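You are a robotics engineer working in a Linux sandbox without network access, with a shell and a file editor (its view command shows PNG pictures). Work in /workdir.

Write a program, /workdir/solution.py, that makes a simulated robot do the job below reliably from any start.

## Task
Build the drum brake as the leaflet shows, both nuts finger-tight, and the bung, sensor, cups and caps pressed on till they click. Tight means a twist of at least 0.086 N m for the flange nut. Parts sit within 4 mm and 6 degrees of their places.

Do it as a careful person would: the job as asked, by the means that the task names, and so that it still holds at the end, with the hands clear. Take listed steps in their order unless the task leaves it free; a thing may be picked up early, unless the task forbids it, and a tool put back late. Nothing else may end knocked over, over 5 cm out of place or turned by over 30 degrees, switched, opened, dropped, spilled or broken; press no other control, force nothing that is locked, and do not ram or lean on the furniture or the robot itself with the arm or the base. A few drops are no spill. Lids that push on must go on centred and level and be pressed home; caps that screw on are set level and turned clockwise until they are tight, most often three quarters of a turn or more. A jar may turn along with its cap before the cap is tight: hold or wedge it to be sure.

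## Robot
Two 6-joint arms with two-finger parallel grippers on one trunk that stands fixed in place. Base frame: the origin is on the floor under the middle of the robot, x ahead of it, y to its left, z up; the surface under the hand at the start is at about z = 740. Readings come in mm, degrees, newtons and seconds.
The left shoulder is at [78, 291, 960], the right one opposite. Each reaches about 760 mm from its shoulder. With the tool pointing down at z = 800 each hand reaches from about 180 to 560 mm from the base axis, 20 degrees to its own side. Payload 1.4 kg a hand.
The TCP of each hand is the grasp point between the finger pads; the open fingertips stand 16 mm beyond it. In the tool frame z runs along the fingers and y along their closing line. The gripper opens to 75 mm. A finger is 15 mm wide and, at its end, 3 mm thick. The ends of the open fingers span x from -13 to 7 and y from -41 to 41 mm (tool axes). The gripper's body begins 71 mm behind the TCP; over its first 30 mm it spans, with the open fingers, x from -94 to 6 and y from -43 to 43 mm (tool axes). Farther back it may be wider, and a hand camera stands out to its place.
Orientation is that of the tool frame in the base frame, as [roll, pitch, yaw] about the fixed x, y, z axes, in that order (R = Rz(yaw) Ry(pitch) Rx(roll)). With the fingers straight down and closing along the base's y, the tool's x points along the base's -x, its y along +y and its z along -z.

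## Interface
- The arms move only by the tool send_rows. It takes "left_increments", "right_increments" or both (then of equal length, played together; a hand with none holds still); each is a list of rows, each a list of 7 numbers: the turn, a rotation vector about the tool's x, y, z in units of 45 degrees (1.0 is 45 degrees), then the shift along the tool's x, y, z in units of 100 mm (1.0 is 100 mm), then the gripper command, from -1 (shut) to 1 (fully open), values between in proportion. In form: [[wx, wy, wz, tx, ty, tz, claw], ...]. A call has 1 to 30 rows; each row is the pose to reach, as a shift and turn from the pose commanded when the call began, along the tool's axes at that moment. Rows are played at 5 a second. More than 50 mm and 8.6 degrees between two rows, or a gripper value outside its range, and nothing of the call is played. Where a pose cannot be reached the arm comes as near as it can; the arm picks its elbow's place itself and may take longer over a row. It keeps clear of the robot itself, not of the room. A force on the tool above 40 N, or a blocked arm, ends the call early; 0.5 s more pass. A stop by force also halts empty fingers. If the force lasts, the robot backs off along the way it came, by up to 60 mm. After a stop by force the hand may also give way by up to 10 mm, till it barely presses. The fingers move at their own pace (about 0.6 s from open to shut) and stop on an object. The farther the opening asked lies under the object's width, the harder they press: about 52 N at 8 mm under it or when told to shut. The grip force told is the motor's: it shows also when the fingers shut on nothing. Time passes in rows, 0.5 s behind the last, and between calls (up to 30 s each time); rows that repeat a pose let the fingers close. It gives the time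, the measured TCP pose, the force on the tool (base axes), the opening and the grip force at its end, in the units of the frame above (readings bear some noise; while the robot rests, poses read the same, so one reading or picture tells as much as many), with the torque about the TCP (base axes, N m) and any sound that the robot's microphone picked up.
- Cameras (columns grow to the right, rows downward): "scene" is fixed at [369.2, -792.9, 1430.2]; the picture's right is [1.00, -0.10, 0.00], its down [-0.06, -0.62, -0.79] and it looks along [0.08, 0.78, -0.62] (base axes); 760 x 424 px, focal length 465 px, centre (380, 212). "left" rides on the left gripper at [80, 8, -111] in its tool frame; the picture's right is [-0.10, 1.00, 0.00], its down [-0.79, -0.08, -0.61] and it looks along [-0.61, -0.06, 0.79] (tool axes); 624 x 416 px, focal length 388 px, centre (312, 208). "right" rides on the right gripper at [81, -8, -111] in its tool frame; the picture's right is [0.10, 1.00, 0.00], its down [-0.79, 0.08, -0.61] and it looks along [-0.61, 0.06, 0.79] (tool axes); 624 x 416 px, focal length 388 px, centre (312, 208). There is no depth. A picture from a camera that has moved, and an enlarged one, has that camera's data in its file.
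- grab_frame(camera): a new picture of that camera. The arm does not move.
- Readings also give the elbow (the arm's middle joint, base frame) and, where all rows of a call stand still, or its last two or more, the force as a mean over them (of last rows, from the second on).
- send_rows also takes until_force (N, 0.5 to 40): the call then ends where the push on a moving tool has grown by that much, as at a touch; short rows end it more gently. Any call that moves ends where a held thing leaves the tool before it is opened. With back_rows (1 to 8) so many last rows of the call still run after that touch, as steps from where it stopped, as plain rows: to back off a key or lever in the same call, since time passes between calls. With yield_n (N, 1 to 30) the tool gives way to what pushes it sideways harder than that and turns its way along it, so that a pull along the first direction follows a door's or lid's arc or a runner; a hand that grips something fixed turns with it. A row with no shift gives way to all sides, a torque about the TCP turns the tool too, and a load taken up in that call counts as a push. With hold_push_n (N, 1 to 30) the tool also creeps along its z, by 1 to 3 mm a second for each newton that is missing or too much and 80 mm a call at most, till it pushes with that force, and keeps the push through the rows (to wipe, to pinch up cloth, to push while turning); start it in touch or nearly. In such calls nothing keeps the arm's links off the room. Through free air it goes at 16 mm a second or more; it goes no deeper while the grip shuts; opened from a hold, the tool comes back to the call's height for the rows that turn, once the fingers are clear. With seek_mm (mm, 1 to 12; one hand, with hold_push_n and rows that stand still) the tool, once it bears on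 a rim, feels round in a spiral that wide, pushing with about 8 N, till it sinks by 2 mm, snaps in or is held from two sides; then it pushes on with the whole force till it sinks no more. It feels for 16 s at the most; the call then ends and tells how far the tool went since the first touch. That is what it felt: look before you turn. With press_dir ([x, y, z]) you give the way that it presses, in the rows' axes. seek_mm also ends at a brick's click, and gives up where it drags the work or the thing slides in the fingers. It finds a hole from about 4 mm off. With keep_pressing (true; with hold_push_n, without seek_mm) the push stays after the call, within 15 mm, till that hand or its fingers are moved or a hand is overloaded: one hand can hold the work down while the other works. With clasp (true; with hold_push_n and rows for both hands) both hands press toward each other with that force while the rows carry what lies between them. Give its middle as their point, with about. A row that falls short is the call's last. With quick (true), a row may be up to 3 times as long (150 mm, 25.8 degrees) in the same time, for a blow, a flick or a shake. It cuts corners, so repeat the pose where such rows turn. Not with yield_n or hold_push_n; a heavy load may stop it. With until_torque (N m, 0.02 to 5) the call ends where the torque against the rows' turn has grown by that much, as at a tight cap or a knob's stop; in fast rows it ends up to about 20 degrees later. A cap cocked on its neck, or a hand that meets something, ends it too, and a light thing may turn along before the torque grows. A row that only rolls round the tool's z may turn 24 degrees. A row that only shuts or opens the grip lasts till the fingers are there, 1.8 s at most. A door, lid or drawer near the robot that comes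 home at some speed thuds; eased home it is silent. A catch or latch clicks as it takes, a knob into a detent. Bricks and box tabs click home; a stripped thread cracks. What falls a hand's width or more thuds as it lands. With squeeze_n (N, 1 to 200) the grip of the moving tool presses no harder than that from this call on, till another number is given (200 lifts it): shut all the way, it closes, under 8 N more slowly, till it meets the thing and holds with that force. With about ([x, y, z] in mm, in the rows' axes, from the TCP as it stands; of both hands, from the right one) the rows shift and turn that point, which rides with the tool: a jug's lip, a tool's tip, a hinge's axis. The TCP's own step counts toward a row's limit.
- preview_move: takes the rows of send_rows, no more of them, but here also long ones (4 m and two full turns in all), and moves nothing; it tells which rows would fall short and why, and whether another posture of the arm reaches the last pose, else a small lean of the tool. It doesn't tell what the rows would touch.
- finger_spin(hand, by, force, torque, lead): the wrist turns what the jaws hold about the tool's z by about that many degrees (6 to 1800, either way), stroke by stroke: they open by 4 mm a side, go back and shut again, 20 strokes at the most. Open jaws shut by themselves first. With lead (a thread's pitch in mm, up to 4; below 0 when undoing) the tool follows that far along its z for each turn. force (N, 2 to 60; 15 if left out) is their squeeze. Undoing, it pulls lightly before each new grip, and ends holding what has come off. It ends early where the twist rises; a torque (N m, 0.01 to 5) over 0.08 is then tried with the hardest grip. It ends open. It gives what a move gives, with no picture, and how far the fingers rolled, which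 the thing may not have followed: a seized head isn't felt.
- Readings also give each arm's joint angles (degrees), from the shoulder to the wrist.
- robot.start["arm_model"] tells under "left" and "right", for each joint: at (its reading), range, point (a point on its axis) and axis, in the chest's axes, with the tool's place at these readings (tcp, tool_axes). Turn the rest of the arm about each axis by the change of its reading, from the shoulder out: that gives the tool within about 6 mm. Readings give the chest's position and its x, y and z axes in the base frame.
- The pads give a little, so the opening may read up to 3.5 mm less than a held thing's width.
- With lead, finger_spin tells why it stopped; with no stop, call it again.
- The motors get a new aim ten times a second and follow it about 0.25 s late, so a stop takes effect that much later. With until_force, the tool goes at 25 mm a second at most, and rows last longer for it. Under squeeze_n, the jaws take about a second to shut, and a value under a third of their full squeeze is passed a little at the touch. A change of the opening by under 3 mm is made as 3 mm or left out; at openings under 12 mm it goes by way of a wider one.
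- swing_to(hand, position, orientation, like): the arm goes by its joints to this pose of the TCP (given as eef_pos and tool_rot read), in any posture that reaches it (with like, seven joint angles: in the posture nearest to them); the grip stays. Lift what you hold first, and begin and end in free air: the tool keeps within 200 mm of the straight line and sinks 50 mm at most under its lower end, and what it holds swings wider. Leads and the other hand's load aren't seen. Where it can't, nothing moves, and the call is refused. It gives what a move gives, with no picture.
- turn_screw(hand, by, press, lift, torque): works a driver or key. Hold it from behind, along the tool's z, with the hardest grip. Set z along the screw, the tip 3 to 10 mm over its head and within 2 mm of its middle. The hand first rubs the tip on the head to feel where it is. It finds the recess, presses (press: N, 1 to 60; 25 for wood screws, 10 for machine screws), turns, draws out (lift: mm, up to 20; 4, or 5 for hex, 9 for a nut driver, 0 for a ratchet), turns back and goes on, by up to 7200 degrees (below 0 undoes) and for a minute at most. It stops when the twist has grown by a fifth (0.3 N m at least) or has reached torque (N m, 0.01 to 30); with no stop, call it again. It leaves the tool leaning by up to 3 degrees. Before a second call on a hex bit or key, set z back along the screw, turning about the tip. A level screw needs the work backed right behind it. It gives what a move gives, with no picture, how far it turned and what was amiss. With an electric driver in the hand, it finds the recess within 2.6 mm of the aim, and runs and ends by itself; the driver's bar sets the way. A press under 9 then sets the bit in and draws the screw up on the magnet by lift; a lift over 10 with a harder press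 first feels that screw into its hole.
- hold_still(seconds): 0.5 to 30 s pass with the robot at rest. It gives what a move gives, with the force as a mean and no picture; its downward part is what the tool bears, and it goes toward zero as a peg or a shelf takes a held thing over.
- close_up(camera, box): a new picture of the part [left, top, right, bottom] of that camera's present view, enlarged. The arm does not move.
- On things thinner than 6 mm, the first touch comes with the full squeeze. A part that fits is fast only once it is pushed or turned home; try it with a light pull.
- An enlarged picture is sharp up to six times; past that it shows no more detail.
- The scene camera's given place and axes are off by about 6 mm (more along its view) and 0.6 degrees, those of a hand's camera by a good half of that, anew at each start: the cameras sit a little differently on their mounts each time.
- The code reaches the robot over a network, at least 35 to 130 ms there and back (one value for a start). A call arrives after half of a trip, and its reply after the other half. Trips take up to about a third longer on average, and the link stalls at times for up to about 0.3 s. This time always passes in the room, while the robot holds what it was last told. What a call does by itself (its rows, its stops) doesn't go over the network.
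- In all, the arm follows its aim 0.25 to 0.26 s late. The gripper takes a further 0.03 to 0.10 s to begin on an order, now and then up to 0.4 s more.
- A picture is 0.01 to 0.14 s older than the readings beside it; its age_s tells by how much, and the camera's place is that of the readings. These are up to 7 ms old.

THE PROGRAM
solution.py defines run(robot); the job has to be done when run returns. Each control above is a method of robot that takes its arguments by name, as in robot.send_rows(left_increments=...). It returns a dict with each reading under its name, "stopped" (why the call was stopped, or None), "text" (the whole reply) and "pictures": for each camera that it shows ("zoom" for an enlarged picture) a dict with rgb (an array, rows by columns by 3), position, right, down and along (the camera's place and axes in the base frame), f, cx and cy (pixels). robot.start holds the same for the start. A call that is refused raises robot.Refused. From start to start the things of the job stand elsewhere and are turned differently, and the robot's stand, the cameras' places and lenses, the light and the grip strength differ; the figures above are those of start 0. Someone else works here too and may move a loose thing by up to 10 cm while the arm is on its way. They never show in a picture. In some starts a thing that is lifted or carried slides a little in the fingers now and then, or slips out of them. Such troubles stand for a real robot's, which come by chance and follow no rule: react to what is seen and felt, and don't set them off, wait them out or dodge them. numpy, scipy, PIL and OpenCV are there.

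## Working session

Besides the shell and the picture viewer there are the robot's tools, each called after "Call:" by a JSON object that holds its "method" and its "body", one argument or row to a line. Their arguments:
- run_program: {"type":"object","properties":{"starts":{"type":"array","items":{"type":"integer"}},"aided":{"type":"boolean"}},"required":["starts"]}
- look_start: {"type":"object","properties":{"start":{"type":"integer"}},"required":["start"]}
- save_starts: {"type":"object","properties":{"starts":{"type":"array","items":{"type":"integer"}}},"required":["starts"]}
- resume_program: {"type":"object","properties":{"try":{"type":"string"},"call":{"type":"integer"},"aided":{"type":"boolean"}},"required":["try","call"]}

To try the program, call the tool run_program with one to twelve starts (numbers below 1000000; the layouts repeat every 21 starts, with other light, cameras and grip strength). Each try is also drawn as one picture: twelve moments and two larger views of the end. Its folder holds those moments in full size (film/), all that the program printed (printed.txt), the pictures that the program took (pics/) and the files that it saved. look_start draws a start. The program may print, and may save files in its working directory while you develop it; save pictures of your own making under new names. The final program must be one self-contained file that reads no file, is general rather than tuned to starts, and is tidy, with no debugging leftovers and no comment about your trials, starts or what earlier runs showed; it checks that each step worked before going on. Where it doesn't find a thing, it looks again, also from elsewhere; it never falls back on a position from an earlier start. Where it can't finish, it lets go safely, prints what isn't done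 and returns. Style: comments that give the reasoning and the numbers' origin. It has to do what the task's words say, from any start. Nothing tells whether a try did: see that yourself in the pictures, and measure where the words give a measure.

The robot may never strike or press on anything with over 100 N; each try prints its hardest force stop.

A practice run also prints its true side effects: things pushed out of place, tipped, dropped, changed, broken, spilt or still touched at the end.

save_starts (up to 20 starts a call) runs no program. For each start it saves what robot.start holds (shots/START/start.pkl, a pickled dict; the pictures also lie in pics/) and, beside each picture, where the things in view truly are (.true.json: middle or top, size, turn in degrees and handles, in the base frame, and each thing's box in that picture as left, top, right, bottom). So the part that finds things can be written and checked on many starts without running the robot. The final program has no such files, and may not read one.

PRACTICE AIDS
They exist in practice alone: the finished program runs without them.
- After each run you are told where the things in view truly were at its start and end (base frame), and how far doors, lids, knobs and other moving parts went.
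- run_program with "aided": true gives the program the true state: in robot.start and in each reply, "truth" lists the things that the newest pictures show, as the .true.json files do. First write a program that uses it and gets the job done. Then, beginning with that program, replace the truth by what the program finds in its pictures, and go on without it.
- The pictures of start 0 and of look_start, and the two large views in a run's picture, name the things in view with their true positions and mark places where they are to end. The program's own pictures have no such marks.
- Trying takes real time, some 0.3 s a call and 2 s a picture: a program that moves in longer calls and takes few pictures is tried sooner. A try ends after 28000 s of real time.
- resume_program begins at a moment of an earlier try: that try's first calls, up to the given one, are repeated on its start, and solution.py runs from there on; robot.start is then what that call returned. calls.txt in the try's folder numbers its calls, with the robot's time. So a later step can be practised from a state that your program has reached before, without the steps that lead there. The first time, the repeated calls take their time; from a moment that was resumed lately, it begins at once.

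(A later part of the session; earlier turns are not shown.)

```bash
cd /workdir/dev; cat src/40_arm.py
```

```text
# ---------------------------------------------------------------- what is believed, and how surely

class Belief:
    """One Kalman filter for the errors of both arms and of all things, which keep their estimates themselves."""

    def __init__(self):
        self.cov, self.members = np.zeros((0, 0)), []

    def join(self, member, cov):
        """Takes a member in and tells its rows."""
        self.members.append(member)
        self.cov = block_diag(self.cov, cov)
        return slice(len(self.cov) - len(cov), len(self.cov))

    def widen(self, rows, slope):
        """A slope by some rows as one by all of them."""
        full = np.zeros((len(slope), len(self.cov)))
        full[:, rows] = slope
        return full

    def learn(self, slope, step, before, after):
        """Passes on that a quantity with this slope has moved by a step, and its covariance from before to after."""
        gain = np.linalg.solve(before, slope @ self.cov).T
        for member in self.members:
            member.correct(gain[member.rows] @ step)
        self.cov -= gain @ (before - after) @ gain.T
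        self.cov = (self.cov + self.cov.T) / 2

    def tie(self, rows, slope, noise):
        """From now on these rows' error is what the slope makes of the present errors, plus noise."""
        self.cov[rows] = slope @ self.cov
        self.cov[:, rows] = self.cov @ slope.T
        self.cov[rows, rows] += noise


# ---------------------------------------------------------------- the arms
# The links' sizes come from robot.start["arm_model"] and from readings at many poses. Each arm turns about an upright
# axis; shoulder, elbow and wrist pitch work in that plane; then the wrist leans sideways and rolls.

AXES = dict(left=np.array([60.0, 300.0, 960.0]), right=np.array([60.0, -300.0, 960.0]))
UPPER_ARM, FOREARM, WRIST_LINK, SHOULDER_OUT = 264.0, 252.3, 74.0, 20.0
WRIST_TO_TOOL = turn(y=180) @ shift(44.3, 0, 166.3)
STRAIGHT = UPPER_ARM + FOREARM
PITCH_MIDDLE = 14.0      # the wrist pitches by 88 degrees to either side of this, and rolls by 118
STRETCH = 511.0          # from shoulder to wrist; a straighter elbow no longer follows well
# The wrist's pitch reads wrong by degrees, yet a hand that hangs straight down is about where it reads. So for each
# degree the wrist leads its reading by what that degree would cost such a hand.
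LEAD = np.radians([WRIST_LINK + 166.3, 0, -44.3])
ROW_SHIFT, ROW_TURN = 42.0, 7.5   # a little under what one row may do
# The first joint's link trails its motor by this much, as pictures of the plate showed, and the others' by less.
BACKLASH = np.array([0.14, 0.04, 0.0, 0.0, 0.0, 0.0])
TOUCH = 9.0              # N; friction and the heaviest part's weight show as up to 7
PULL = 20.0              # N; what doesn't come along with this much is stuck


class Mishap(Exception):
    """Something went wrong with a part, which has to be found and taken anew."""


def stance_of(side, pose):
    """A tool pose as the arm's azimuth, its wrist's distance out from and up from the shoulder, tilt, lean and roll."""
    wrist = pose @ inv(WRIST_TO_TOOL)
    x, y, z = wrist[:3, 3] - AXES[side]
    azimuth = np.degrees(np.arctan2(y, x))
    rot = turn(z=-azimuth) @ wrist
    tilt = -np.arctan2(rot[0, 2], rot[2, 2])
    return np.array([azimuth, np.hypot(x, y) - SHOULDER_OUT - WRIST_LINK * np.sin(tilt), z + WRIST_LINK * np.cos(tilt),
                     *np.degrees([tilt, np.arcsin(-rot[1, 2]), np.arctan2(rot[1, 0], rot[1, 1])])])


def pose_of(side, stance):
    azimuth, out, up, tilt, sideways, roll = stance
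    return (shift(*AXES[side]) @ turn(z=azimuth) @ shift(SHOULDER_OUT + out, 0, up) @ turn(y=-tilt)
            @ shift(z=-WRIST_LINK) @ turn(x=sideways) @ turn(z=roll) @ WRIST_TO_TOOL)


def joints_of(stance):
    azimuth, out, up, tilt, sideways, roll = stance
    bend = np.arccos(np.clip((out ** 2 + up ** 2 - UPPER_ARM ** 2 - FOREARM ** 2) / (2 * UPPER_ARM * FOREARM), -1, 0.9995))
    shoulder = np.arctan2(out, up) - np.arctan2(FOREARM * np.sin(bend), UPPER_ARM + FOREARM * np.cos(bend))
    shoulder, bend = np.degrees([shoulder, bend])
    return np.array([azimuth, shoulder, bend, 180 - tilt - shoulder - bend, sideways, roll])


def stance_at(joints):
    azimuth, shoulder, bend, pitch, sideways, roll = joints
    angles, links = np.radians([shoulder, shoulder + bend]), np.array([UPPER_ARM, FOREARM])
    return np.array([azimuth, links @ np.sin(angles), links @ np.cos(angles), 180 - shoulder - bend - pitch, sideways, roll])


def lengthened(stance, more):
    return np.r_[stance[0], stance[1:3] * (1 + more / norm(stance[1:3])), stance[3:]]


def lead_along(stance, offset):
    """The part of the wrist's lead that lies along the arm. A stretched elbow doesn't give all of it: pictures of the
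    plate show the hand falling short by its square over four times the length that the arm has to spare."""
    return abs(offset[3] * (LEAD[::2] * (np.cos(np.radians(stance[0])), 1)) @ unit(stance[1:3]))


def between(first, last, step=ROW_SHIFT):
    """Poses along the straight way from one pose to another."""
    way, spin = last[:3, 3] - first[:3, 3], to_twist(inv(first) @ last)[3:]
    count = int(max(norm(way) / step, norm(spin) / ROW_TURN)) + 1
    return [shift(*way * share) @ first @ turn(*spin * share) for share in np.arange(1, count + 1) / count]


class Arm:
    """One arm. Its true joints are the readings plus slowly changing offsets plus the play of the moment."""

    def __init__(self, robot, side, belief):
        self.robot, self.side, self.belief = robot, side, belief
        self.offset, self.play, self.bend = np.zeros(6), np.zeros(6), np.eye(4)
        # The task tells of 2 to 6 degrees at the hand; pictures of the plate put nearly all of it in the wrist.
        self.rows = belief.join(self, block_diag(spread(0.6, 0.5, 0.6, 3.5, 2, 3), spread(0.1, *[0.05] * 5),
                                                 spread(2, 1.5, 5, 0.3, 0.6, 0.3)))
        self.read(robot.start)
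        self.command, self.claw = self.reading, 1.0
        self.clicked = self.popped = False    # a push fit was heard to go home, or to come off
        self.load, self.gripped = None, 0.0   # the thing in the fingers, and their opening when they took it
        data = robot.start["pictures"][side]
        camera = shift(*data["position"])
        camera[:3, :3] = Rotation.from_matrix(np.c_[data["right"], data["down"], data["along"]]).as_matrix()
        self.mount = inv(self.reading) @ camera
        self.calibrate(Picture(data, None))

    def correct(self, change):
        self.offset, self.play = self.offset + change[:6], self.play + change[6:12]
        self.bend = self.bend @ from_twist(change[12:])

    def read(self, reply):
        self.reading = shift(*reply[self.side + "_eef_pos"])
        self.reading[:3, :3] = Rotation.from_euler("xyz", reply[self.side + "_tool_rot"], degrees=True).as_matrix()
        self.joints = joints_of(stance_of(self.side, self.reading))
        self.width, self.force = reply[self.side + "_width"], np.array(reply[self.side + "_force"])
        self.twist = -self.reading[:3, 2] @ reply[self.side + "_ft_torque"]   # against a clockwise roll

    def follow(self, reply):
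        """Takes a reply's readings in. Whatever has moved is less sure than before."""
        before, was, force = self.joints, self.reading, self.force
        self.read(reply)
        heard = str(reply.get("heard"))
        self.clicked, self.popped = "snap" in heard or self.clicked and "pop" not in heard, self.popped or "pop" in heard
        moved, far = self.joints - before, norm(self.reading[:3, 3] - was[:3, 3])
        far += 3 * norm(to_twist(inv(was) @ self.reading)[3:])
        kept = np.exp(-far / np.array([6, 6, 6, 30, 30, 6]))
        self.play = np.clip(self.play * np.where(BACKLASH > 0, 1, kept) - moved * (BACKLASH > 0),
                            -np.maximum(BACKLASH, np.abs(self.play)), np.maximum(BACKLASH, np.abs(self.play)))
        # A push bends the joints, by about 0.2 mm at the tool for each newton.
        bent = spread(0.01, 0.02, 0.03, 0.04, 0.02, 0) * max(norm(self.force - force) - 2, 0) ** 2
        noise = block_diag(spread(0.03, 0.05, 0.05, 0.1, 0.1, 0.1) * far / 200,
                           spread(0.05, 0.03, 0.04, 0.08, 0.08, 0.1) * (1 - kept ** 2) + bent, np.zeros((6, 6)))
        self.belief.tie(self.rows, self.belief.widen(self.rows, np.diag(np.r_[[1] * 6, kept, [1] * 6])), noise)

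    def excess(self, stance):
        """How much longer a stance is than this arm should stretch: with less to spare, the hand would hardly follow."""
        return norm(stance[1:3]) - min(STRETCH, STRAIGHT - 0.8 * lead_along(stance, self.offset))

    def overpitch(self, stance):
        """How much farther a stance pitches the wrist than it should: neither its reading nor itself may meet the stop."""
        return joints_of(stance)[3] + max(self.offset[3], 0) - PITCH_MIDDLE - 86

    def in_reach(self, stance, more=0.0):
        """A stance that is drawn in as far as the arm's length calls for, and tilted as far as the wrist's pitch does."""
        longest = norm(stance[1:3]) - self.excess(stance) + more
        stance = np.r_[stance[0], min(stance[1], np.sqrt(max(longest ** 2 - stance[2] ** 2, 0))), stance[2:]]
        return stance + (0, 0, 0, max(self.overpitch(stance), 0), 0, 0)

    def tool_with(self, offset, play):
        stance = stance_at(self.joints + offset + play)
        loss = lead_along(stance, offset) ** 2 / (4 * max(STRAIGHT - norm(stance[1:3]), 3))
        return shift(*LEAD * offset[3]) @ pose_of(self.side, lengthened(stance, -loss)) @ self.bend

    @property
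    def tool(self):
        """The tool's true pose, as far as it is known."""
        return self.tool_with(self.offset, self.play)

    @property
    def camera(self):
        return self.tool @ self.mount

    def short_of(self, goal):
        return norm((goal - self.tool)[:3, 3])

    def slope(self):
        """How the tool's true pose changes with the filter's errors."""
        back = inv(self.tool)
        by_joint = [to_twist(back @ self.tool_with(self.offset + step[:6], self.play + step[6:])) for step in 0.01 * np.eye(12)]
        return self.belief.widen(self.rows, np.c_[np.transpose(by_joint) / 0.01, np.eye(6)])

    def stance_for(self, goal):
        """The stance that will be read when the tool truly is at the goal; longer than the arm if that is too far."""
        stance = stance_of(self.side, shift(*-LEAD * self.offset[3]) @ goal @ inv(self.bend))
        lead = lead_along(stance, self.offset)
        spare = max(STRAIGHT - norm(stance[1:3]), 1.1 * lead)
        stance = lengthened(stance, (spare - np.sqrt(spare ** 2 - lead ** 2)) / 2)
        joints = joints_of(stance)
        return stance + stance_at(joints - self.offset) - stance_at(joints)

    def strain(self, goal, short=0, over=0):
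        """How awkward a true pose is for the arm: small in the middle of its ranges, infinite beyond them, unless it
        may fall so far short, or turn so far into the wrist's margins."""
        stance = self.stance_for(goal)
        _, _, bend, _, sideways, roll = joints_of(stance)
        excess = self.excess(stance)
        if excess > short or bend > 140 or max(self.overpitch(stance) + 3, abs(sideways) - 70, abs(roll) - 112) > over:
            return np.inf
        return np.square([max(excess + 41, 0) / 25, max(excess + 13, 0) / 6, roll / 90, sideways / 40]).sum()

    def act(self, aim, **arguments):
        """Has the robot play rows. Tells why it stopped, if it didn't get to its aim."""
        try:
            reply = self.robot.send_rows(**arguments)
        except self.robot.Refused as refusal:
            raise Mishap(f"a move was refused: {refusal}") from None
        self.follow(reply)
        stopped = reply["stopped"] or ("out of reach" if "out of reach" in reply["text"] else None)
        self.command = self.reading if stopped else aim
        if self.load and self.width < 0.5 * self.gripped:
            self.load = None
            raise Mishap("it has slipped out of the fingers")
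        return stopped

    def send(self, commands, **options):
        """Plays commanded poses, with more rows between them where one wouldn't do."""
        if not options.get("quick"):
            commands = [pose for first, last in zip([self.command] + commands, commands) for pose in between(first, last)]
        # The motors swing past their aim for half a second after a brisk step, and the readings with them.
        before, last = (joints_of(stance_of(self.side, pose)) for pose in ([self.command] + commands)[-2:])
        commands = commands + commands[-1:] * int(np.digitize(np.abs(last - before).max(), (0.01, 0.7, 1.5)))
        for first in range(0, len(commands), 30):
            some = commands[first:first + 30]
            steps = [to_twist(inv(self.command) @ pose) for pose in some]
            options[self.side + "_increments"] = [[*map(float, np.r_[step[3:] / 45, step[:3] / 100, self.claw])] for step in steps]
            stopped = self.act(some[-1], **options)
            if stopped:
                return stopped
        return None

    def set_width(self, width):
        """Sets the opening that goes with the next rows."""
        self.claw = float(np.clip(width / 37.5 - 1, -1, 1))

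    def open_to(self, width):
        self.set_width(width)
        self.send([self.command])

    def aim_for(self, goal):
        """The command for a true pose, as a step from the present one, so that the present sag is made up for."""
        way = joints_of(self.stance_for(goal)) - self.joints - self.play
        slack = (BACKLASH * np.sign(way) + self.play) * np.minimum(np.abs(way) / 0.05, 1) * (BACKLASH > 0)
        wanted = pose_of(self.side, stance_at(self.joints + way + slack))
        aim = shift(*(wanted[:3, 3] - self.reading[:3, 3])) @ self.command
        aim[:3, :3] = wanted[:3, :3] @ self.reading[:3, :3].T @ self.command[:3, :3]
        return pose_of(self.side, self.in_reach(stance_of(self.side, aim), 2))

    def steady(self, goal, within, point=(0, 0, 0)):
        """The same goal for a point of the tool, without turning if it is only by so little: the wrist sticks most."""
        if norm(to_twist(inv(self.tool) @ goal)[3:]) > within:
            return goal
        return shift(*apply(goal, point) - apply(self.tool, point)) @ self.tool

    def glide(self, goal, step=ROW_SHIFT, **options):
        """Goes straight to a true pose."""
        return self.send(between(self.command, self.aim_for(goal), step), **options)

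    def settle(self, goal, across=1.0, up=1.0):
        """Nudges the tool to a true pose. The joints stick and slip, so that full steps would only swing round it."""
        for share in (0.8, 0.6, 0.6, 0.5, 0.5):
            miss, spin = (goal - self.tool)[:3, 3], to_twist(inv(self.tool) @ goal)[3:]
            if norm(miss[:2]) < across and abs(miss[2]) < up and norm(spin) < 1.5 or norm(self.force) > TOUCH:
                break
            self.glide(shift(*share * miss) @ self.tool @ turn(*share * spin * (norm(spin) > 1.5)))

    def wriggle(self, goal, radius, rows, twist=0.0, middle=None):
        """Goes to a true pose in dying circles, which free the joints of their friction and let a bevel find its way."""
        first, last = self.command, self.aim_for(goal)
        pivot = last[:3, 3] if middle is None else last[:3, 3] + middle - goal[:3, 3]
        commands = []
        for row in range(1, rows + 1):
            size, angle = min(2 * (1 - row / rows), 1), 2.2 * row
            drop = (first[2, 3] - last[2, 3]) * max(1 - 1.5 * row / rows, 0)
            commands.append(shift(size * radius * np.cos(angle), size * radius * np.sin(angle), drop)
                            @ about(pivot, turn(z=size * twist * np.sin(1.5 * row))) @ last)
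        return self.send(commands)

    def press(self, most=37.0):
        """Presses down till a click is heard, then eases off. The robot stops at 40 N; push fits take up to 30."""
        start = self.command
        while not self.clicked and self.force[2] < most and start[2, 3] - self.command[2, 3] < 50:
            # The soft arm also pushes sideways, which would jam the part: give way to that.
            step = np.r_[0.2 * self.force[:2], -np.clip(0.5 * (most - self.force[2]), 2, 7)]
            if self.send(between(self.command, shift(*step) @ self.command, 2.5)):
                break
        self.ease(start)
        return self.clicked

    def ease(self, above=None):
        """Takes the push off the tool, on the way back to a command from before the push."""
        above = self.command if above is None else above
        for _ in range(5):
            if abs(self.force[2]) < 3.5:
                break
            aim = above.copy()
            aim[2, 3] = self.command[2, 3] + 0.75 * self.force[2]
            self.send(between(self.command, aim, 6))

    def travel(self, goal):
        """Goes to a true pose over the plate's pins, and higher if something is in the way. Tells whether it got there."""
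        if norm(to_twist(inv(self.command) @ self.reading)[3:]) > 2:   # the robot has changed its aim by itself
            self.command = self.reading
        for clear in (FLOOR + 55, FLOOR + 85):
            if not self.send(self.way_over(goal, clear)) or self.short_of(goal) < 15:
                return True
        return False

    def way_over(self, goal, clear):
        """Commands that go up, over and down, with the hand and its load above the given height on the way over."""
        body = np.r_[hand_shape(75).corners, apply(self.load.pose, self.load.kind.shape.corners) if self.load else np.zeros((0, 3))]

        def raised(stance):
            lift = max(clear - apply(pose_of(self.side, stance), body)[:, 2].min(), 0)
            return self.in_reach(stance + (0, 0, lift, 0, 0, 0))

        def drawn_in(stance):
            return stance - (0, max(norm(pose_of(self.side, stance)[:2, 3] - AXES[self.side][:2]) - 550, 0), 0, 0, 0, 0)

        first, last = stance_of(self.side, self.command), self.in_reach(self.stance_for(goal))
        corners = [raised(first), raised(last)]
        # The leaflet stands behind the plate: a wide swing keeps well inside of it.
        if abs(first[0] - last[0]) > 8:
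            corners[1:1] = [drawn_in(stance) for stance in corners]
        way = [raised(a + (b - a) * share) for a, b in zip(corners, corners[1:])
               for share in np.linspace(0, 1, 2 + int(np.abs((b - a) / (3, 36, 36, 5, 6, 6)).max()))]
        # Repeated poses keep the arm, which follows a quarter of a second late, from cutting the two corners.
        return [pose_of(self.side, stance) for stance in way[:1] + way + way[-1:] + [last]]

    def picture(self, box=None):
        reply = (self.robot.grab_frame(camera=self.side) if box is None
                 else self.robot.close_up(camera=self.side, box=[float(edge) for edge in box]))
        return Picture(next(iter(reply["pictures"].values())), self.white)

    def picture_of(self, points):
        """A picture that is enlarged round these points, but not beyond the detail that the shapes are true to."""
        pixels, size = self.lens.project(apply(inv(self.camera), points)), self.lens.size
        low, high = np.clip(pixels.min(0) - 20, 0, size), np.clip(pixels.max(0) + 20, 0, size)
        half = size / 2 * max(((high - low) / size).max(), 0.4)
        middle = np.clip((low + high) / 2, half, size - half)
        return self.picture([*middle - half, *middle + half] if half[0] < 0.4 * size[0] else None)

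    def hand(self):
        """The hand as its camera sees it."""
        return hand_shape(round(self.width, 1)).at(inv(self.mount))

    def calibrate(self, picture):
        """Finds the camera's true place from the open fingers, and its colour cast from the table."""
        colours = picture.rgb[picture.covered(self.hand()) == 0]
        bright = colours.sum(1, dtype=int)
        self.white = picture.white = np.median(colours[bright > 0.8 * np.percentile(bright, 90)], 0)
        self.lens = picture
        cov = carry(self.mount) @ spread(3, 3, 3, 0.35, 0.35, 0.35) @ carry(self.mount).T
        fit = fit_shape(picture, hand_shape(round(self.width, 1)), inv(self.mount), cov)
        if fit and fit.quality > 0.5:
            self.mount = inv(fit.pose)
```

```bash
cd /workdir/dev; cat src/50_scene.py src/55_find.py
```

```text
# ---------------------------------------------------------------- the things on the table

NEAR_EDGE = 270.0   # the table begins a little beyond this x
LEAFLET = 145.0     # the leaflet's foot is at least this far behind the plate's middle
FOUND = 0.4         # a poorer fit tells nothing; most true ones have a quality of 0.6 to 0.8
SEEN = 0.5          # the least quality that proves a thing to be there
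# What may have happened, each as the quality under which it is tried, and the sigmas of a thing's shift and turn.
SLID = ((0.75, (2, 2, 2, 4, 4, 4)), (0.58, (5, 5, 5, 12, 12, 12)))   # in the fingers, or as it was let go
NUDGED = ((0.7, (8, 8, 0.3, 0.2, 0.2, 10)),)                         # over the table
WRIST_PLAY = spread(0.1, 0.2, 0.3, 1.3, 0.7, 0.3)   # by joint: a hand that hangs in balance tips through 2 degrees of play


class Thing:
    """One thing. Its pose is in the base frame, or in the tool's frame while a hand holds it."""

    def __init__(self, belief, kind):
        self.belief, self.kind, self.pose = belief, kind, np.eye(4)
        self.holder = self.seat = None
        self.fast = False   # it has clicked, or is tight
        self.rows = belief.join(self, np.eye(6))

    def spread(self, *sigmas):
        """The covariance of its error, for sigmas along and about the axes that its pose is given in."""
        rot = block_diag(self.pose[:3, :3], self.pose[:3, :3])
        return rot.T @ spread(*sigmas) @ rot

    def leeway(self, *sigmas):
        """The same for a move. In the fingers, it turns about their tips, and hardly shifts along their closing line."""
        at_tips = carry(inv(self.pose) @ shift(z=12))
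        return at_tips @ spread(*np.multiply(sigmas, (1, 0.15, 1, 1, 1, 1))) @ at_tips.T if self.holder else self.spread(*sigmas)

    def restart(self, pose, *sigmas):
        """Forgets what was known."""
        self.pose = pose
        self.belief.tie(self.rows, np.zeros((6, len(self.belief.cov))), self.spread(*sigmas))

    def correct(self, change):
        self.pose = self.pose @ from_twist(change)

    @property
    def place(self):
        return self.holder.tool @ self.pose if self.holder else self.pose

    @property
    def middle(self):
        return apply(self.place, self.kind.middle)

    @property
    def corners(self):
        return apply(self.place, self.kind.shape.corners)

    def slope(self):
        """How its place changes with the filter's errors."""
        own = self.belief.widen(self.rows, np.eye(6))
        return own + carry(inv(self.pose)) @ self.holder.slope() if self.holder else own

    def doubt(self, *sigmas):
        """Allows for its having moved."""
        self.belief.cov[self.rows, self.rows] += self.spread(*sigmas)


@dataclass
class Wish:
    """A way in which a part may lie."""
    kind: Kind
    rest: np.ndarray
    ground: str
    rough: bool = False   # it may lean on something, or lie a little higher


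@dataclass
class Sighting:
    kind: Kind
    place: np.ndarray
    score: float
    view: int             # tells the pictures apart
    rough: bool = False

    @property
    def middle(self):
        return apply(self.place, self.kind.middle)


def wishes(kind, fallen):
    """The ways in which a kind of part is laid out, or may come to rest after a fall: anywhere, also on its own pin."""
    levels = dict(table=TABLE, tray=RAILS, dark=FLOOR, web=FLOOR + 18)
    laid = [Wish(kind, kind.rest(levels[ground], y=tip), ground) for ground in ["tray" if kind.in_tray else "table"]
            for tip in ((0, 90) if kind is SENSOR else (0,))]
    if not fallen:
        return laid
    tips = [(0, angle) for angle in (0, *kind.rolls)]
    if kind.size > 20:
        tips += [(12, 0), (-12, 0), (0, 12), (0, -12)]
    return (laid + [Wish(kind, kind.rest(height, *tip), ground, True) for ground, height in levels.items() for tip in tips
                    if kind.in_tray or ground != "tray"]
            + [Wish(kind, shift(z=FLOOR + kind.seats[0][2] + lift), "web", True) for lift in (0, kind.travel / 2, kind.travel)])


class Scene:
    """Finds the things and keeps track of them."""

    def __init__(self, robot):
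        self.belief, self.things, self.plate, self.views = Belief(), [], None, 0
        self.arms = [Arm(robot, side, self.belief) for side in AXES]
        self.arm = self.arms[1]   # the one at work
        self.failures = []        # poses of the tool that didn't work out

    def add(self, kind, pose, *sigmas):
        self.things.append(Thing(self.belief, kind))
        self.things[-1].restart(pose, *sigmas)
        return self.things[-1]

    def around(self, arm, middle, size, *but):
        """All that may hide, or lie behind, something at this place, in the camera's frame."""
        back, shape = inv(arm.camera), arm.hand()
        aim = apply(back, middle)
        for thing in self.things:
            other = apply(back, thing.middle)
            reach = size / norm(aim) + thing.kind.size / norm(other)
            if thing not in but and norm(unit(other) - unit(aim)) < 1.2 * reach:
                shape += thing.kind.shape.plain().at(back @ thing.place)
        return shape

    def measure(self, arm, picture, thing, maybe=()):
        """Fits a thing to a picture and, if it is there, learns from that. Tells the fit's quality.

        Maybe it has moved: that is believed only if it makes for a better fit. Where the fixed plate seems to have
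        moved, the arm's wrist has."""
        pose, size = inv(arm.camera) @ thing.place, norm(thing.kind.shape.corners - thing.kind.middle).mean()
        slope = thing.slope() - carry(inv(thing.place) @ arm.tool) @ arm.slope()
        # The model and the picture's blur put an outline off by a little, which tells most on the distance.
        ray = pose[:3, 3] @ pose[:3, :3]
        blurred = thing.kind.error + 0.2 * norm(ray) / picture.focal
        noise = spread(*[thing.kind.error + 0.02] * 3, *[0.1 + np.degrees(blurred / size)] * 3)
        noise[:3, :3] += np.outer(ray, ray) * (blurred / size) ** 2
        before = slope @ self.belief.cov @ slope.T + noise
        others = self.around(arm, thing.middle, 1.3 * size, thing)
        fit = fit_shape(picture, thing.kind.shape, pose, before, others)
        rows, doubts = thing.rows, [(under, thing.leeway(*sigmas)) for under, sigmas in maybe]
        if thing is self.plate:
            rows, doubts = slice(arm.rows.start + 6, arm.rows.start + 12), [(0.6, WRIST_PLAY)]
        for under, doubt in doubts:
            if fit and fit.quality < under:
                wider = before + slope[:, rows] @ doubt @ slope[:, rows].T
                moved = fit_shape(picture, thing.kind.shape, pose, wider, others)
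                if moved and moved.quality > SEEN and moved.beats(fit):
                    self.belief.cov[rows, rows] += doubt
                    fit, before = moved, wider
        if fit and fit.quality > FOUND:
            self.belief.learn(slope, to_twist(inv(pose) @ fit.pose), before, np.linalg.inv(np.linalg.inv(before) + fit.information))
        return fit.quality if fit else 0.0

    def look(self, arm, things, points=None, maybe=()):
        """Measures things in one picture, which is enlarged round the points, if there are any. Tells how well the last
        thing fits, which is the one that may have moved."""
        picture = arm.picture() if points is None else arm.picture_of(points)
        for thing in things[:-1]:
            self.measure(arm, picture, thing)
        return self.measure(arm, picture, things[-1], maybe)

    def viewpoint(self, arm, point, distance, tilt=-15, sideways=0, roll=0, beyond=0.3):
        """A pose from which the camera sees a point just beyond the fingertips, as steeply as the arm can."""
        ahead = apply(arm.mount, distance * unit(np.array([0, -beyond, 1])))
        x, y, _ = point - AXES[arm.side]
        for tilt in range(tilt, 56, 5):
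            goal = (shift(*point) @ turn(z=np.degrees(np.arctan2(y, x))) @ turn(y=-tilt) @ turn(x=sideways)
                    @ turn(z=roll) @ turn(y=180) @ shift(*-ahead))
            if arm.strain(goal) < 3:
                return goal
        return None

    def park(self, arm):
        """Draws an arm back to its own side, clear of the other one and of the table."""
        x, y, _ = AXES[arm.side]
        arm.travel(shift(x + 230, 1.25 * y, TABLE + 190) @ turn(z=0.06 * y) @ turn(y=180))

    def use(self, arm):
        """Only one arm works at a time."""
        if arm is not self.arm:
            self.park(self.arm)
        self.arm = arm

    def on_plate(self, point):
        return norm((point - self.plate.pose[:3, 3])[:2]) < 113 and point[2] > FLOOR

    def find_plate(self, arm, picture):
        """Looks for the round plate, then for its turn. It stands level at a known height."""
        hidden = picture.covered(arm.hand())
        wanted = (hidden == 0) & (self.on_table(arm, picture)[..., 0] > NEAR_EDGE)
        for place in propose(picture, arm.camera, DISH, shift(z=FLOOR), "table", wanted, hidden, 1):
            fits = [fit_shape(picture, PLATE.shape, inv(arm.camera) @ shift(*place[:3, 3]) @ turn(z=yaw),
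                              spread(4, 4, 8, 2.5, 2.5, 8), arm.hand()) for yaw in range(0, 360, 20)]
            fit = max(filter(None, fits), key=lambda fit: fit.quality, default=None)
            if fit and fit.quality > 0.45:
                place = arm.camera @ fit.pose
                self.plate = self.add(PLATE, shift(*place[:2, 3], FLOOR) @ turn(z=heading(place)), 20, 20, 0.3, 0.05, 0.05, 4)

    def on_table(self, arm, picture):
        """Where each pixel's ray meets the table; nowhere, if it is too flat."""
        rays = unit(picture.rays(np.dstack(np.meshgrid(*map(np.arange, picture.size))))) @ arm.camera[:3, :3].T
        return np.where(rays[..., 2:] < -0.45, arm.camera[:3, 3] + rays * (TABLE - arm.camera[2, 3]) / rays[..., 2:], -np.inf)

    def search(self, arm, picture, kinds, fallen, near=None):
        """Sightings of these kinds in a picture, or only near a point."""
        camera, sightings = arm.camera, []
        hidden = cv2.dilate(picture.covered(arm.hand()), np.ones((5, 5), np.uint8))
        points, plate = self.on_table(arm, picture), picture.covered(PLATE.shape.at(inv(camera) @ self.plate.pose)) > 0
        table = (points[..., 0] > NEAR_EDGE) & ~plate
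        # The leaflet stands behind the plate and shows all parts, but none in strong colours at its true size.
        behind = (points[..., 0] > self.plate.pose[0, 3] + LEAFLET) & (np.abs(points[..., 1] - self.plate.pose[1, 3]) < 330)
        if near is not None:
            pixels = np.dstack(np.meshgrid(*map(np.arange, picture.size)))
            close = norm(pixels - picture.project(apply(inv(camera), near))) < (kinds[0].size + 5) * picture.focal / norm(near - camera[:3, 3])
            plate, table = plate & close, table & close
        for wish in [wish for kind in kinds for wish in wishes(kind, fallen)]:
            kind, ground = wish.kind, wish.ground
            wanted = plate if ground in ("dark", "web") else table & ~behind if kind.paint in ("metal", "grey", "brown") else table
            cov = spread(2, 2, 2, 8, 8, 8) if wish.rough else spread(1, 1, 1.5, 0.7, 0.7, 1.5)
            most = len(kind.seats) + (len(kind.spots) == 1) + (kind.paint == "metal")
            for place in [place for spot in kind.spots for place in propose(
                    picture, camera, kind, wish.rest, ground, wanted & (hidden == 0), hidden, most, spot, near is not None)]:
                others = self.around(arm, apply(place, kind.middle), kind.size, *[one for one in self.things if one.kind.seats])
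                fit = fit_shape(picture, kind.shape, inv(camera) @ place, cov, others, ground)
                if fit:
                    found = camera @ fit.pose
                    flat = levelled(found, kind.rest(TABLE) if wish.rough else wish.rest)
                    rough = wish.rough and norm(apply(found - flat, kind.shape.corners)).max() > 4
                    sunk = max(TABLE - 3 - apply(found, kind.shape.corners)[:, 2].min(), 0) * wish.rough
                    score = judge(picture, wish, fit.pose, others, hidden) - 0.04 * sunk
                    sightings.append(Sighting(kind, found if rough else flat, score, self.views, rough))
        self.views += 1
        return sightings


def judge(picture, wish, pose, others, hidden):
    """The score of a sighting. A scrap of an outline tells little, and bare metal has next to nothing but its outline."""
    edges = Edges(picture, wish.kind.shape, pose, others, 200, wish.ground)
    pixels = picture.project(apply(pose, wish.kind.shape.cloud[::3]))
    share = (picture.holds(pixels) & (sample(hidden, pixels[None])[0] == 0)).mean()
    if len(edges) < 12 or wish.kind.paint == "metal" and share * edges.alignment() < 0.4:
        return 0.0
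    return edges.agreement(picture, pose[None], 1.0, 200)[0] * min(share / 0.6, 1) - 0.05 * wish.rough


def levelled(pose, rest):
    """The pose that is nearest to this one among those that rest like the other."""
    return shift(*pose[:2, 3]) @ turn(z=heading(pose @ inv(rest))) @ shift(*-rest[:2, 3]) @ rest


# ---------------------------------------------------------------- searching

SURE = 0.68   # no false sighting scores this high
LIKELY = 0.6  # a sighting that scores less gets a picture of its own
# Points on the table to look at, as x and the distance from the middle line. The pictures overlap by a part's size.
NEAR_VIEWS = ((380, 40), (320, 250), (335, 400), (430, 250), (515, 250), (600, 250))
FAR_VIEWS = ((470, 430), (600, 430), (690, 250), (330, 100), (340, 500), (690, 430), (650, 0))
COUNTS = {kind: len(kind.seats) or 1 for kind in STEPS + [TRAY]}


def missing(found):
    """The kinds of which there are more than these things or sightings."""
    return [kind for kind, count in COUNTS.items() if sum(one.kind is kind for one in found) < count]


def choose(sightings, things=()):
    """The best sightings that get in the way neither of each other nor of known things, as far as their kinds are missing."""
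    def worth(one):
        """A true thing shows at the same place from elsewhere, too."""
        again = [other.score for other in sightings
                 if other.kind is one.kind and other.view != one.view and norm(other.middle - one.middle) < 12]
        return one.score + 0.15 * max(again, default=0)

    def rivals(one, other):
        """Parts are laid out apart, but one that has fallen may lie on another."""
        alike, apart = one.kind.paint == other.kind.paint, norm(other.middle - one.middle)
        if TRAY in (one.kind, other.kind) or not alike and (one.rough or one.kind.in_tray != other.kind.in_tray):
            return False
        return apart < (50 if alike and min(one.kind.size, other.kind.size) > 60 else 12 if other.view == one.view else 20)

    def in_turn(ranked):
        chosen = [Sighting(thing.kind, thing.pose, 1, -1) for thing in things if thing.kind in COUNTS]
        for one in ranked:
            if one.kind in missing(chosen) and not any(rivals(one, other) for other in chosen):
                chosen.append(one)
        return [one for one in chosen if one.view >= 0]

    ranked = sorted((one for one in sightings if one.score > 0.35), key=worth, reverse=True)
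    best = in_turn(ranked)
    # Each shoe is nearly the other one turned round, so they are also tried the other way round.
    swapped = [in_turn([other for other in ranked if other.kind is not one.kind or not rivals(one, other)])
               for one in best if one.kind in (LEADING, TRAILING)]
    return max([best] + swapped, key=lambda chosen: sum(map(worth, chosen)))


class Finder:
    """Takes the hand cameras round to find things."""

    def __init__(self, scene):
        self.scene = scene
        self.mirages = []   # the kinds and places of things that weren't there on a closer look
        self.clues = {}     # by kind, where one went missing and whether it may have fallen

    def views(self, points):
        middle = self.scene.plate.pose[1, 3] / 2
        return [(arm, np.array([x, middle + np.copysign(y, AXES[arm.side][1]), TABLE]))
                for arm in self.scene.arms[::-1] for x, y in points]

    def nearest(self, point):
        """The arm for a look at a point; rather the one that is at work."""
        return min(self.scene.arms, key=lambda arm: norm((point - AXES[arm.side])[:2]) - 60 * (arm is self.scene.arm))

    def face(self, arm, *view):
        """Brings an arm's camera to a viewpoint, if it can."""
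        goal = self.scene.viewpoint(arm, *view)
        if goal is None:
            return False
        self.scene.use(arm)
        return arm.travel(goal)

    def find_plate(self):
        """Finds the plate, which stands ahead of the robot. Seen from three sides, it also tells each arm's errors."""
        scene, ahead = self.scene, [(520, 20), (460, 200), (460, -160), (620, 20), (420, 20)]
        for x, y in ahead:
            arm = scene.arms[y < 0]
            if not scene.plate and self.face(arm, np.array([x, y, FLOOR]), 330, 0, 0, 0, 0.17):
                picture = arm.picture()
                scene.find_plate(arm, picture)
        if not scene.plate:
            raise Mishap("the backing plate is nowhere to be seen")
        scene.measure(scene.arm, picture, scene.plate)
        views = [(arm, distance, tilt, side * sideways, side * roll) for arm, side in zip(scene.arms, (1, -1))
                 for distance, tilt, sideways, roll in ((330, 0, 0, 0), (270, -10, 0, 50), (270, 15, 15, -40))]
        for arm, *view in views[1:]:
            if self.face(arm, scene.plate.pose[:3, 3], *view, 0.17):
                scene.look(arm, [scene.plate])

    def sight(self, arm, point, kinds, fallen=False):
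        """Sightings of these kinds round a point. What is small and faint is looked for in enlarged pictures."""
        scene = self.scene
        arm.set_width(75)   # or the fingers would hide the middle of the picture
        if not kinds or not self.face(arm, point, 290):
            return []
        picture = arm.picture()
        scene.measure(arm, picture, scene.plate)
        found = scene.search(arm, picture, [kind for kind in kinds if kind not in (NUT, CUP)], fallen)
        faint = [kind for kind in kinds if kind in (NUT, GREEN, CUP)]
        for box in ([0, 0, 330, 220], [294, 0, 624, 220]) if faint else ():
            found += scene.search(arm, arm.picture(box), faint, fallen)
        for one in found:
            one.score -= 0.2 * sum(kind is one.kind and norm(middle - one.middle) < 15 for kind, middle in self.mirages)
        return found

    def closer(self, one):
        """Only a close look tells which way up a fallen part lies: a way that fits and leaves none of its colour over."""
        arm, kind = self.nearest(one.middle), one.kind
        arm.set_width(75)
        self.face(arm, one.middle, 250, 10)
        picture = arm.picture_of(apply(one.place, kind.shape.corners))
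        colour = picture.likeness(kind.paint) * (1 - picture.likeness("table"))

        def worth(way):
            return way.score * (colour * picture.covered(kind.shape.at(inv(arm.camera) @ way.place))).sum()

        return max(self.scene.search(arm, picture, [kind], True, one.middle), key=worth, default=replace(one, score=0))

    def take(self, one):
        return self.scene.add(one.kind, one.place, *((4, 4, 4, 8, 8, 8) if one.rough else (4, 4, 0.3, 0.2, 0.2, 3)))

    def survey(self):
        """Looks the table over till all is surely found, and takes the likeliest sightings for true."""
        sightings, seen_again = [], []

        def unsure():
            return missing([one for one in choose(sightings) if one.score > SURE])

        for view in self.views(NEAR_VIEWS):
            sightings += self.sight(*view, unsure())
        for one in sorted(choose(sightings), key=lambda one: -one.middle[1]):
            if one.score < LIKELY and all(norm(one.middle - point) > 60 for point in seen_again):
                seen_again.append(one.middle)
                sightings += self.sight(self.nearest(one.middle), one.middle, unsure())
        for one in choose(sightings):
            self.take(one)

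    def inspect(self, thing, maybe=()):
        """Measures a thing from two sides. Tells how well it fits."""
        arm = self.nearest(thing.middle)
        return np.mean([self.scene.look(arm, [self.scene.plate, thing], thing.corners, maybe)
                        for sideways in (-15, 15) if self.face(arm, thing.middle, 250, 10, sideways)] or 0)

    def confirm(self, thing, maybe):
        """Gives a thing up unless it stands a close look."""
        if self.inspect(thing, maybe) > SEEN:
            return True
        self.mirages.append((thing.kind, thing.middle))
        self.scene.things.remove(thing)
        return False

    def lose(self, thing, fallen):
        """Gives up where a thing was believed to be. If it lay in the tray, it may have gone with the tray."""
        self.clues[thing.kind] = thing.middle, fallen
        with_tray = thing.kind.in_tray and not fallen
        self.scene.things = [one for one in self.scene.things if one is not thing and not
                             (with_tray and not one.seat and (one.kind.in_tray or one.kind is TRAY))]

    def look_for(self, kind):
        """Searches round the point where a part went missing, then all over the table. Tells whether it found one."""
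        scene = self.scene
        point, fell = self.clues.pop(kind, (np.array([400, 0, TABLE]), False))
        arm, point = self.nearest(point), np.r_[point[:2], TABLE]
        near = [(arm, point + step * unit((point - AXES[arm.side]) * (1, 1, 0))) for step in (-20, -85, 45)]
        far = sorted(self.views(NEAR_VIEWS + FAR_VIEWS), key=lambda view: (view[0] is not arm, norm(view[1] - point)))
        for views, fallen in product((near, far), sorted({fell, True})):
            for view in views:
                found = choose(self.sight(*view, [kind] if fallen else missing(scene.things), fallen), scene.things)
                if kind in [one.kind for one in (map(self.closer, found) if fallen else found)
                            if one.score > 0.25 and self.confirm(self.take(one), SLID if one.rough else NUDGED)]:
                    return True
        return False
```

```bash
cd /workdir/dev; cat src/60_plan.py
```

```text
# ---------------------------------------------------------------- choosing a grasp

# The fingertips touch things 2 mm sooner than their pictures suggest.
FEELER = FINGER_RINGS + (FINGER_RINGS[..., 2:] > 0) * 2.0 * UP
FINGER_SIDE = np.r_[FEELER[:, 0], FEELER[::-1, 3]] * (1, 0, 1)
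# The gripper's body and the camera on its bracket, as the scene camera shows them, with a little to spare.
HAND_BOXES = [np.array([(x, y, z) for x in xs for y in (-half, half) for z in zs], float)
              for xs, half, zs in (((-98, 12), 69, (-94, -53)), ((-48, 102), 24, (-144, -106)), ((-85, 0), 45, (-240, -90)))]
CAMERA = np.array([80.0, 0, -111])        # as the task gives it
SIGHT = unit(16 * UP - CAMERA)            # from the camera to the fingertips
DETOUR = 1.5                              # the cost of putting a thing down on its way
TOW = 40.0                                # how far a thing is drawn at a time


@lru_cache(maxsize=None)
def hand_pieces(shut, opened):
    """Convex hulls round the half of the hand at y > 0, while it opens from one width to another."""
    fingers = [np.concatenate([FEELER[some].reshape(-1, 3) + (0, width / 2, 0) for width in (shut, opened)])
               for some in (slice(3, 6), slice(2, 4), slice(0, 3))]
    return [(points, np.unique(ConvexHull(points).equations.round(6), axis=0)) for points in fingers + HAND_BOXES]


def clearance(tool, points, shut, opened):
    """The gap between the hand and the table or the points. Heights are known best, so 2 mm less of it will do there."""
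    points = apply(inv(tool), points - 2 * UP)
    points[:, 1] = np.abs(points[:, 1])
    gap = 6.0
    for corners, planes in hand_pieces(shut, opened):
        near = points[((points > corners.min(0) - gap) & (points < corners.max(0) + gap)).all(1)]
        lowest = apply(tool, np.r_[corners, corners * (1, -1, 1)])[:, 2].min()
        gap = min(gap, lowest - TABLE + 2, (near @ planes[:, :3].T + planes[:, 3]).max(1).min(initial=gap))
    return gap


@dataclass
class Grasp:
    grip: Grip
    tool: np.ndarray   # in the part's frame
    cost: float

    @property
    def opening(self):
        return min(max(self.grip.width + 8, 14), 75)   # under 12 mm, the fingers would go by way of a wider opening


@lru_cache(maxsize=None)
def grasps_of(kind, tipped, towed):
    """Each grip from both sides, with the tool tilted about the closing line: so the arm reaches much farther. A part
    that is tipped over may also be taken from its side or its underside."""
    grasps = []
    for grip in kind.tows if towed else tipped and kind.rights or kind.grips:
        ways = [(swing, 0) for swing in grip.swings]
        if tipped and not kind.rights:
            ways = [(swing, 0) for swing in range(-180, 180, 15)] if len(ways) > 1 else [(0, tip) for tip in (0, 90, 180, 270)]
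        for tilt in (*range(-44, 61, 4), 50, 54):   # at about 54, the camera meets the table
            tilted = turn(y=180 - tilt)
            a = apply(tilted, FINGER_SIDE)
            b, height = np.roll(a, -1, 0), a[:, 2].min() + grip.sink
            cut = (a[:, 2] > height) != (b[:, 2] > height)
            ends = a[cut, 0] + (height - a[cut, 2]) / (b - a)[cut, 2] * (b - a)[cut, 0]
            middle = np.clip(ends.mean(), a[a[:, 2].argmin(), 0] - 5, a[a[:, 2].argmin(), 0] + 5)
            # A tilted finger may also stop short of the part's middle, to stay clear of what is behind it. For a tow it
            # reaches past the middle: if the part then slips away, it is towards the robot.
            shorts = (-3,) if towed else (0, 4) if tilt > 30 else (0,)
            for side, (swing, tip), short in product((0, 180) if kind.symmetry == 1 else (0,), ways, shorts):
                point = grip.point + (kind.middle[2] - grip.point[2]) * (1 - np.cos(np.radians(tip))) * UP
                tool = shift(*point) @ turn(z=grip.yaw + side) @ turn(swing, tip) @ shift(-middle - short, 0, -height) @ tilted
                grasps.append(Grasp(grip, tool, grip.cost + (tilt / 35) ** 2 + min(abs(swing) / 20, 1.5) ** 2 + short / 2))
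    return grasps


@dataclass
class Plan:
    cost: float
    arm: Arm
    grasp: Grasp
    start: np.ndarray
    goal: np.ndarray
    first: np.ndarray   # the turns of the part's frame that the grasp goes with, where it lies and where it is to go
    last: np.ndarray
    way_in: np.ndarray  # level steps that take the hand, and then the part, round the plate's rim
    way_out: np.ndarray
    openings: tuple = ()   # of the fingers, at both ends
    blind: bool = False    # the camera won't see the part till it is lifted
    towed: bool = False


class Site:
    """One end of a part's way, with what is near it. A fine one needs a steep view and an arm that follows well."""

    def __init__(self, scene, thing, place, fine):
        self.place, self.kind, self.fine, self.failures = place, thing.kind, fine, scene.failures
        self.turns, middle = np.array(thing.kind.turns()), apply(place, thing.kind.middle)
        points = np.concatenate([apply(other.place, other.kind.shape.cloud) for other in scene.things if other is not thing])
        self.points = points[norm(points[:, :2] - middle[:2]) < 150 + thing.kind.size]
        self.own = apply(place, thing.kind.shape.cloud)
        self.ways_in = self.ways_out = [np.zeros(3)]
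        if self.own[:, 2].min() < RAILS - 3:
            self.ways_in = np.outer((0, 8, 16, 28, 45), unit((middle - scene.plate.pose[:3, 3]) * (1, 1, 0)))
            self.ways_out = [way for way in self.ways_in if norm((self.own + way - scene.plate.pose[:3, 3])[:, :2]).min() > 116]

    def tools(self, grasp):
        """The turns of the part's frame under which a grasp comes from above, each with the tool's pose. A round part
        that lies on its side is taken with the closing line about level."""
        tools = self.place @ self.turns @ grasp.tool
        steepest = 0.77 if self.kind.symmetry or abs(self.place[2, 2]) > 0.9 else 0.14
        good = (tools[:, 2, 2] < -0.45) & (np.abs(tools[:, 2, 1]) < steepest)
        return list(zip(self.turns[good], tools[good]))

    def options(self, arm, grasp):
        """The turns under which the arm can take this grasp here, the easiest first: (strain, turn)."""
        found = []
        for turned, tool in self.tools(grasp):
            flat = max(np.degrees(np.arccos(-tool[2, :3] @ SIGHT)) - 45, 0) / 10
            failed = sum(norm(to_twist(inv(failure) @ tool) / (80, 80, 80, 20, 20, 20)) < 1 for failure in self.failures)
            strain = arm.strain(tool) + flat ** 2 if self.fine else arm.strain(tool, 9) / 2
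            found.append((strain + 2 * failed, turned))
        return sorted((one for one in found if one[0] < np.inf), key=lambda one: one[0])

    def hides(self, tool):
        """Whether something stands between a small part and the camera of a hand that is coming for it."""
        middle = self.own.mean(0)
        way = unit(apply(shift(z=25) @ tool, CAMERA) - middle)
        along = (self.points - middle) @ way
        return self.kind.size < 20 and (norm(self.points - middle - np.outer(along, way))[along > 0] < 2).any()

    def best(self, options, grasp, bound):
        """The cheapest of these options that leaves room for the hand: (cost, turn, way in, way out)."""
        def price(gap):
            return max(4.5 - gap, 0) ** 2 / 4 if gap > 1.5 else np.inf

        def easiest(tool, ways, shut, opened, past_it):
            best, there = (np.inf, None), clearance(tool, self.points, shut, opened)
            for way in ways:
                if norm(way) / 40 + price(there) >= best[0]:
                    break
                steps = [shift(*way * share + lift * UP) @ tool for share, lift in ((0.5, 0), (1, 1), (1, 10), (1, 22), (1, 36))]
                gap = min(there, *(clearance(step, self.points, shut, opened) for step in steps))
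                if past_it and way.any():
                    gap = min(gap, *(clearance(step, self.own, opened, opened + 0.1) for step in steps))
                best = min(best, (norm(way) / 40 + price(gap), way), key=lambda one: one[0])
            return best

        best, width, opening = (bound, None, None, None), grasp.grip.width, grasp.opening
        for strain, turned in options:
            tool = self.place @ turned @ grasp.tool
            if strain < best[0] and not self.fine:
                strain += 4 * self.hides(tool)
            if (strain < best[0] and strain + 2 * price(clearance(tool, self.points, width + 2, opening)) < best[0]
                    and clearance(tool, self.own, opening, opening + 0.1) > 1.5):
                cost_in, way_in = easiest(tool, self.ways_in, width + 2, opening, True)
                cost_out, way_out = (easiest(tool, self.ways_out, width, width + 2, False) if len(self.ways_in) > 1
                                     else (cost_in, way_in))
                if strain + cost_in + cost_out < best[0]:
                    best = strain + cost_in + cost_out, turned, way_in, way_out
        return best

    def opening(self, grasp, turned, way):
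        """The widest opening that there is room for: the soft arm strays by up to 6 mm on its way down and up."""
        tool, openings = self.place @ turned @ grasp.tool, [min(grasp.opening + more, 75) for more in (12, 8, 4, 0)]
        steps = [tool] + [shift(*way + lift * UP) @ tool for lift in (1, 10, 22, 36)]
        gaps = [min(clearance(step, self.points, grasp.grip.width + 2, opening) for step in steps) for opening in openings]
        return next(opening for opening, gap in zip(openings, gaps) if gap > min(gaps[-1], 5) - 0.3)


def plan_move(scene, thing, first, last, fine, bound=np.inf, towed=False):
    """The best plan to take a thing from one place to another with one grasp; None if there is none under the bound."""
    sites, tries = [Site(scene, thing, first, False), Site(scene, thing, last, fine)], []
    for grasp in grasps_of(thing.kind, lean(first) > 20, towed):
        for arm in scene.arms if grasp.cost < bound and all(site.tools(grasp) for site in sites) else ():
            puts = sites[1].options(arm, grasp)
            picks = puts and grasp.cost + puts[0][0] < bound and sites[0].options(arm, grasp)
            if picks:
                tries.append((grasp.cost + picks[0][0] + puts[0][0], arm, grasp, picks, puts))
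    best = None
    for least, arm, grasp, picks, puts in sorted(tries, key=lambda one: one[0]):
        if least >= bound:
            break
        put = sites[1].best(puts, grasp, bound - grasp.cost - picks[0][0])
        pick = put if put[1] is None else sites[0].best(picks, grasp, bound - grasp.cost - put[0])
        if pick[1] is not None:
            bound = grasp.cost + pick[0] + put[0]
            best = Plan(bound, arm, grasp, first, last, pick[1], put[1], pick[2], pick[3])
    if best:
        best.openings = sites[0].opening(best.grasp, best.first, best.way_in), sites[1].opening(best.grasp, best.last, 0)
        best.blind = sites[0].hides(first @ best.first @ best.grasp.tool)
    return best


def free_places(scene, thing, tip=0):
    """Poses for a thing on the table in front of the plate, where both arms get at it: the roomiest for each heading."""
    kind = thing.kind
    others = KDTree(np.concatenate([apply(other.place, other.kind.shape.cloud[::5])[:, :2]
                                    for other in scene.things if other is not thing]))
    for yaw in range(0, 360, 45) if tip else (0, 45, -45, 90, -90) if kind.size > 20 else (0,):
        places = []
        for x, y in product(range(320, 441, 20), range(-160, 221, 20)):
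            place = shift(x, y) @ turn(z=yaw) @ shift(*-apply(turn(y=tip), kind.middle)[:2]) @ kind.rest(TABLE, y=tip)
            own = apply(place, kind.shape.corners)[:, :2]
            room = others.query(np.r_[own, [(x, y)]])[0].min()
            if room > 15 and own[:, 0].min() > NEAR_EDGE + 30:
                places.append((min(room, 45) - abs(y) / 10 - abs(x - 370) / 10, place))
        if places:
            yield max(places, key=lambda one: one[0])[1]


def plan_step(scene, thing, seat):
    """The plan for a thing's next move: to its seat, or to a place from which it gets there much better."""
    # How far the cylinder has rolled after a fall hardly shows, but the table sets it straight.
    rolled = thing.kind is CYLINDER and (scene.on_plate(thing.middle) or lean(thing.pose) > 20)
    best = None if rolled else plan_move(scene, thing, thing.pose, seat, True)
    bound = best.cost if best else np.inf
    # The cover is too flat, and the strut too uneven, to be taken well from the bare table.
    for place in free_places(scene, thing) if bound > DETOUR + 1 and not (best and thing.kind in (COVER, STRUT)) else ():
        second = plan_move(scene, thing, place, seat, True, bound - DETOUR)
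        first = second and plan_move(scene, thing, thing.pose, place, False, 4 * (bound - DETOUR - second.cost))
        if first:
            best, bound = first, DETOUR + second.cost + first.cost / 4
            best.cost = bound
    return best


def plan_retreat(scene, thing, plan):
    """The plan to put a held thing down again as it now lies in the fingers: if possible where it came from, but never
    on the plate."""
    grasp, back = replace(plan.grasp, tool=inv(thing.pose)), shift(*plan.way_out) @ plan.start
    plan = replace(plan, goal=back, last=plan.first, openings=(grasp.opening,) * 2)
    for place in [back] * (not scene.on_plate(apply(back, thing.kind.middle))) + list(free_places(scene, thing)):
        site = Site(scene, thing, place, False)
        for _, turned in site.options(plan.arm, grasp):
            if clearance(place @ turned @ grasp.tool, site.points, grasp.grip.width, grasp.opening) > 0:
                return replace(plan, goal=place, last=turned)
    return plan


def plan_way_out(scene, thing):
    """A move for a thing that can't be brought nearer to its seat as it is: a tow into reach, a turn part of the way
    to upright, or else a move of a neighbour out of the hand's way. Tells the plan and what it moves."""
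    def cheapest(thing, first, places, towed=False):
        return min(filter(None, (plan_move(scene, thing, first, place, False, towed=towed) for place in places)),
                   key=lambda plan: plan.cost, default=None)

    inward = min(((axis - thing.middle) * (1, 1, 0) for axis in AXES.values()), key=norm)
    plan = norm(inward) > 620 and cheapest(thing, thing.pose, [shift(*TOW * unit(inward)) @ thing.pose], True)
    if plan:
        return replace(plan, way_out=TOW * unit(inward), towed=True), thing
    def with_next(plan):
        second = cheapest(thing, plan.goal, free_places(scene, thing))
        return plan.cost + (second.cost if second else 50)

    # From the smaller of these angles it falls upright by itself.
    for tip in [tip for tip in (20, 45, 90, 135) if tip < lean(thing.pose) - 30]:
        plans = list(filter(None, (cheapest(thing, thing.pose, [place]) for place in free_places(scene, thing, tip))))
        if plans:
            return min(plans, key=with_next if tip == 90 else lambda plan: plan.cost), thing
    for other in sorted(scene.things, key=lambda other: norm(other.middle - thing.middle) - other.kind.size):
        near = norm(other.middle - thing.middle) < other.kind.size + thing.kind.size + 60
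        plan = near and other is not thing and other.kind.seats and not other.seat and cheapest(other, other.pose, free_places(scene, other))
        if plan:
            return plan, other
    return None, thing
```

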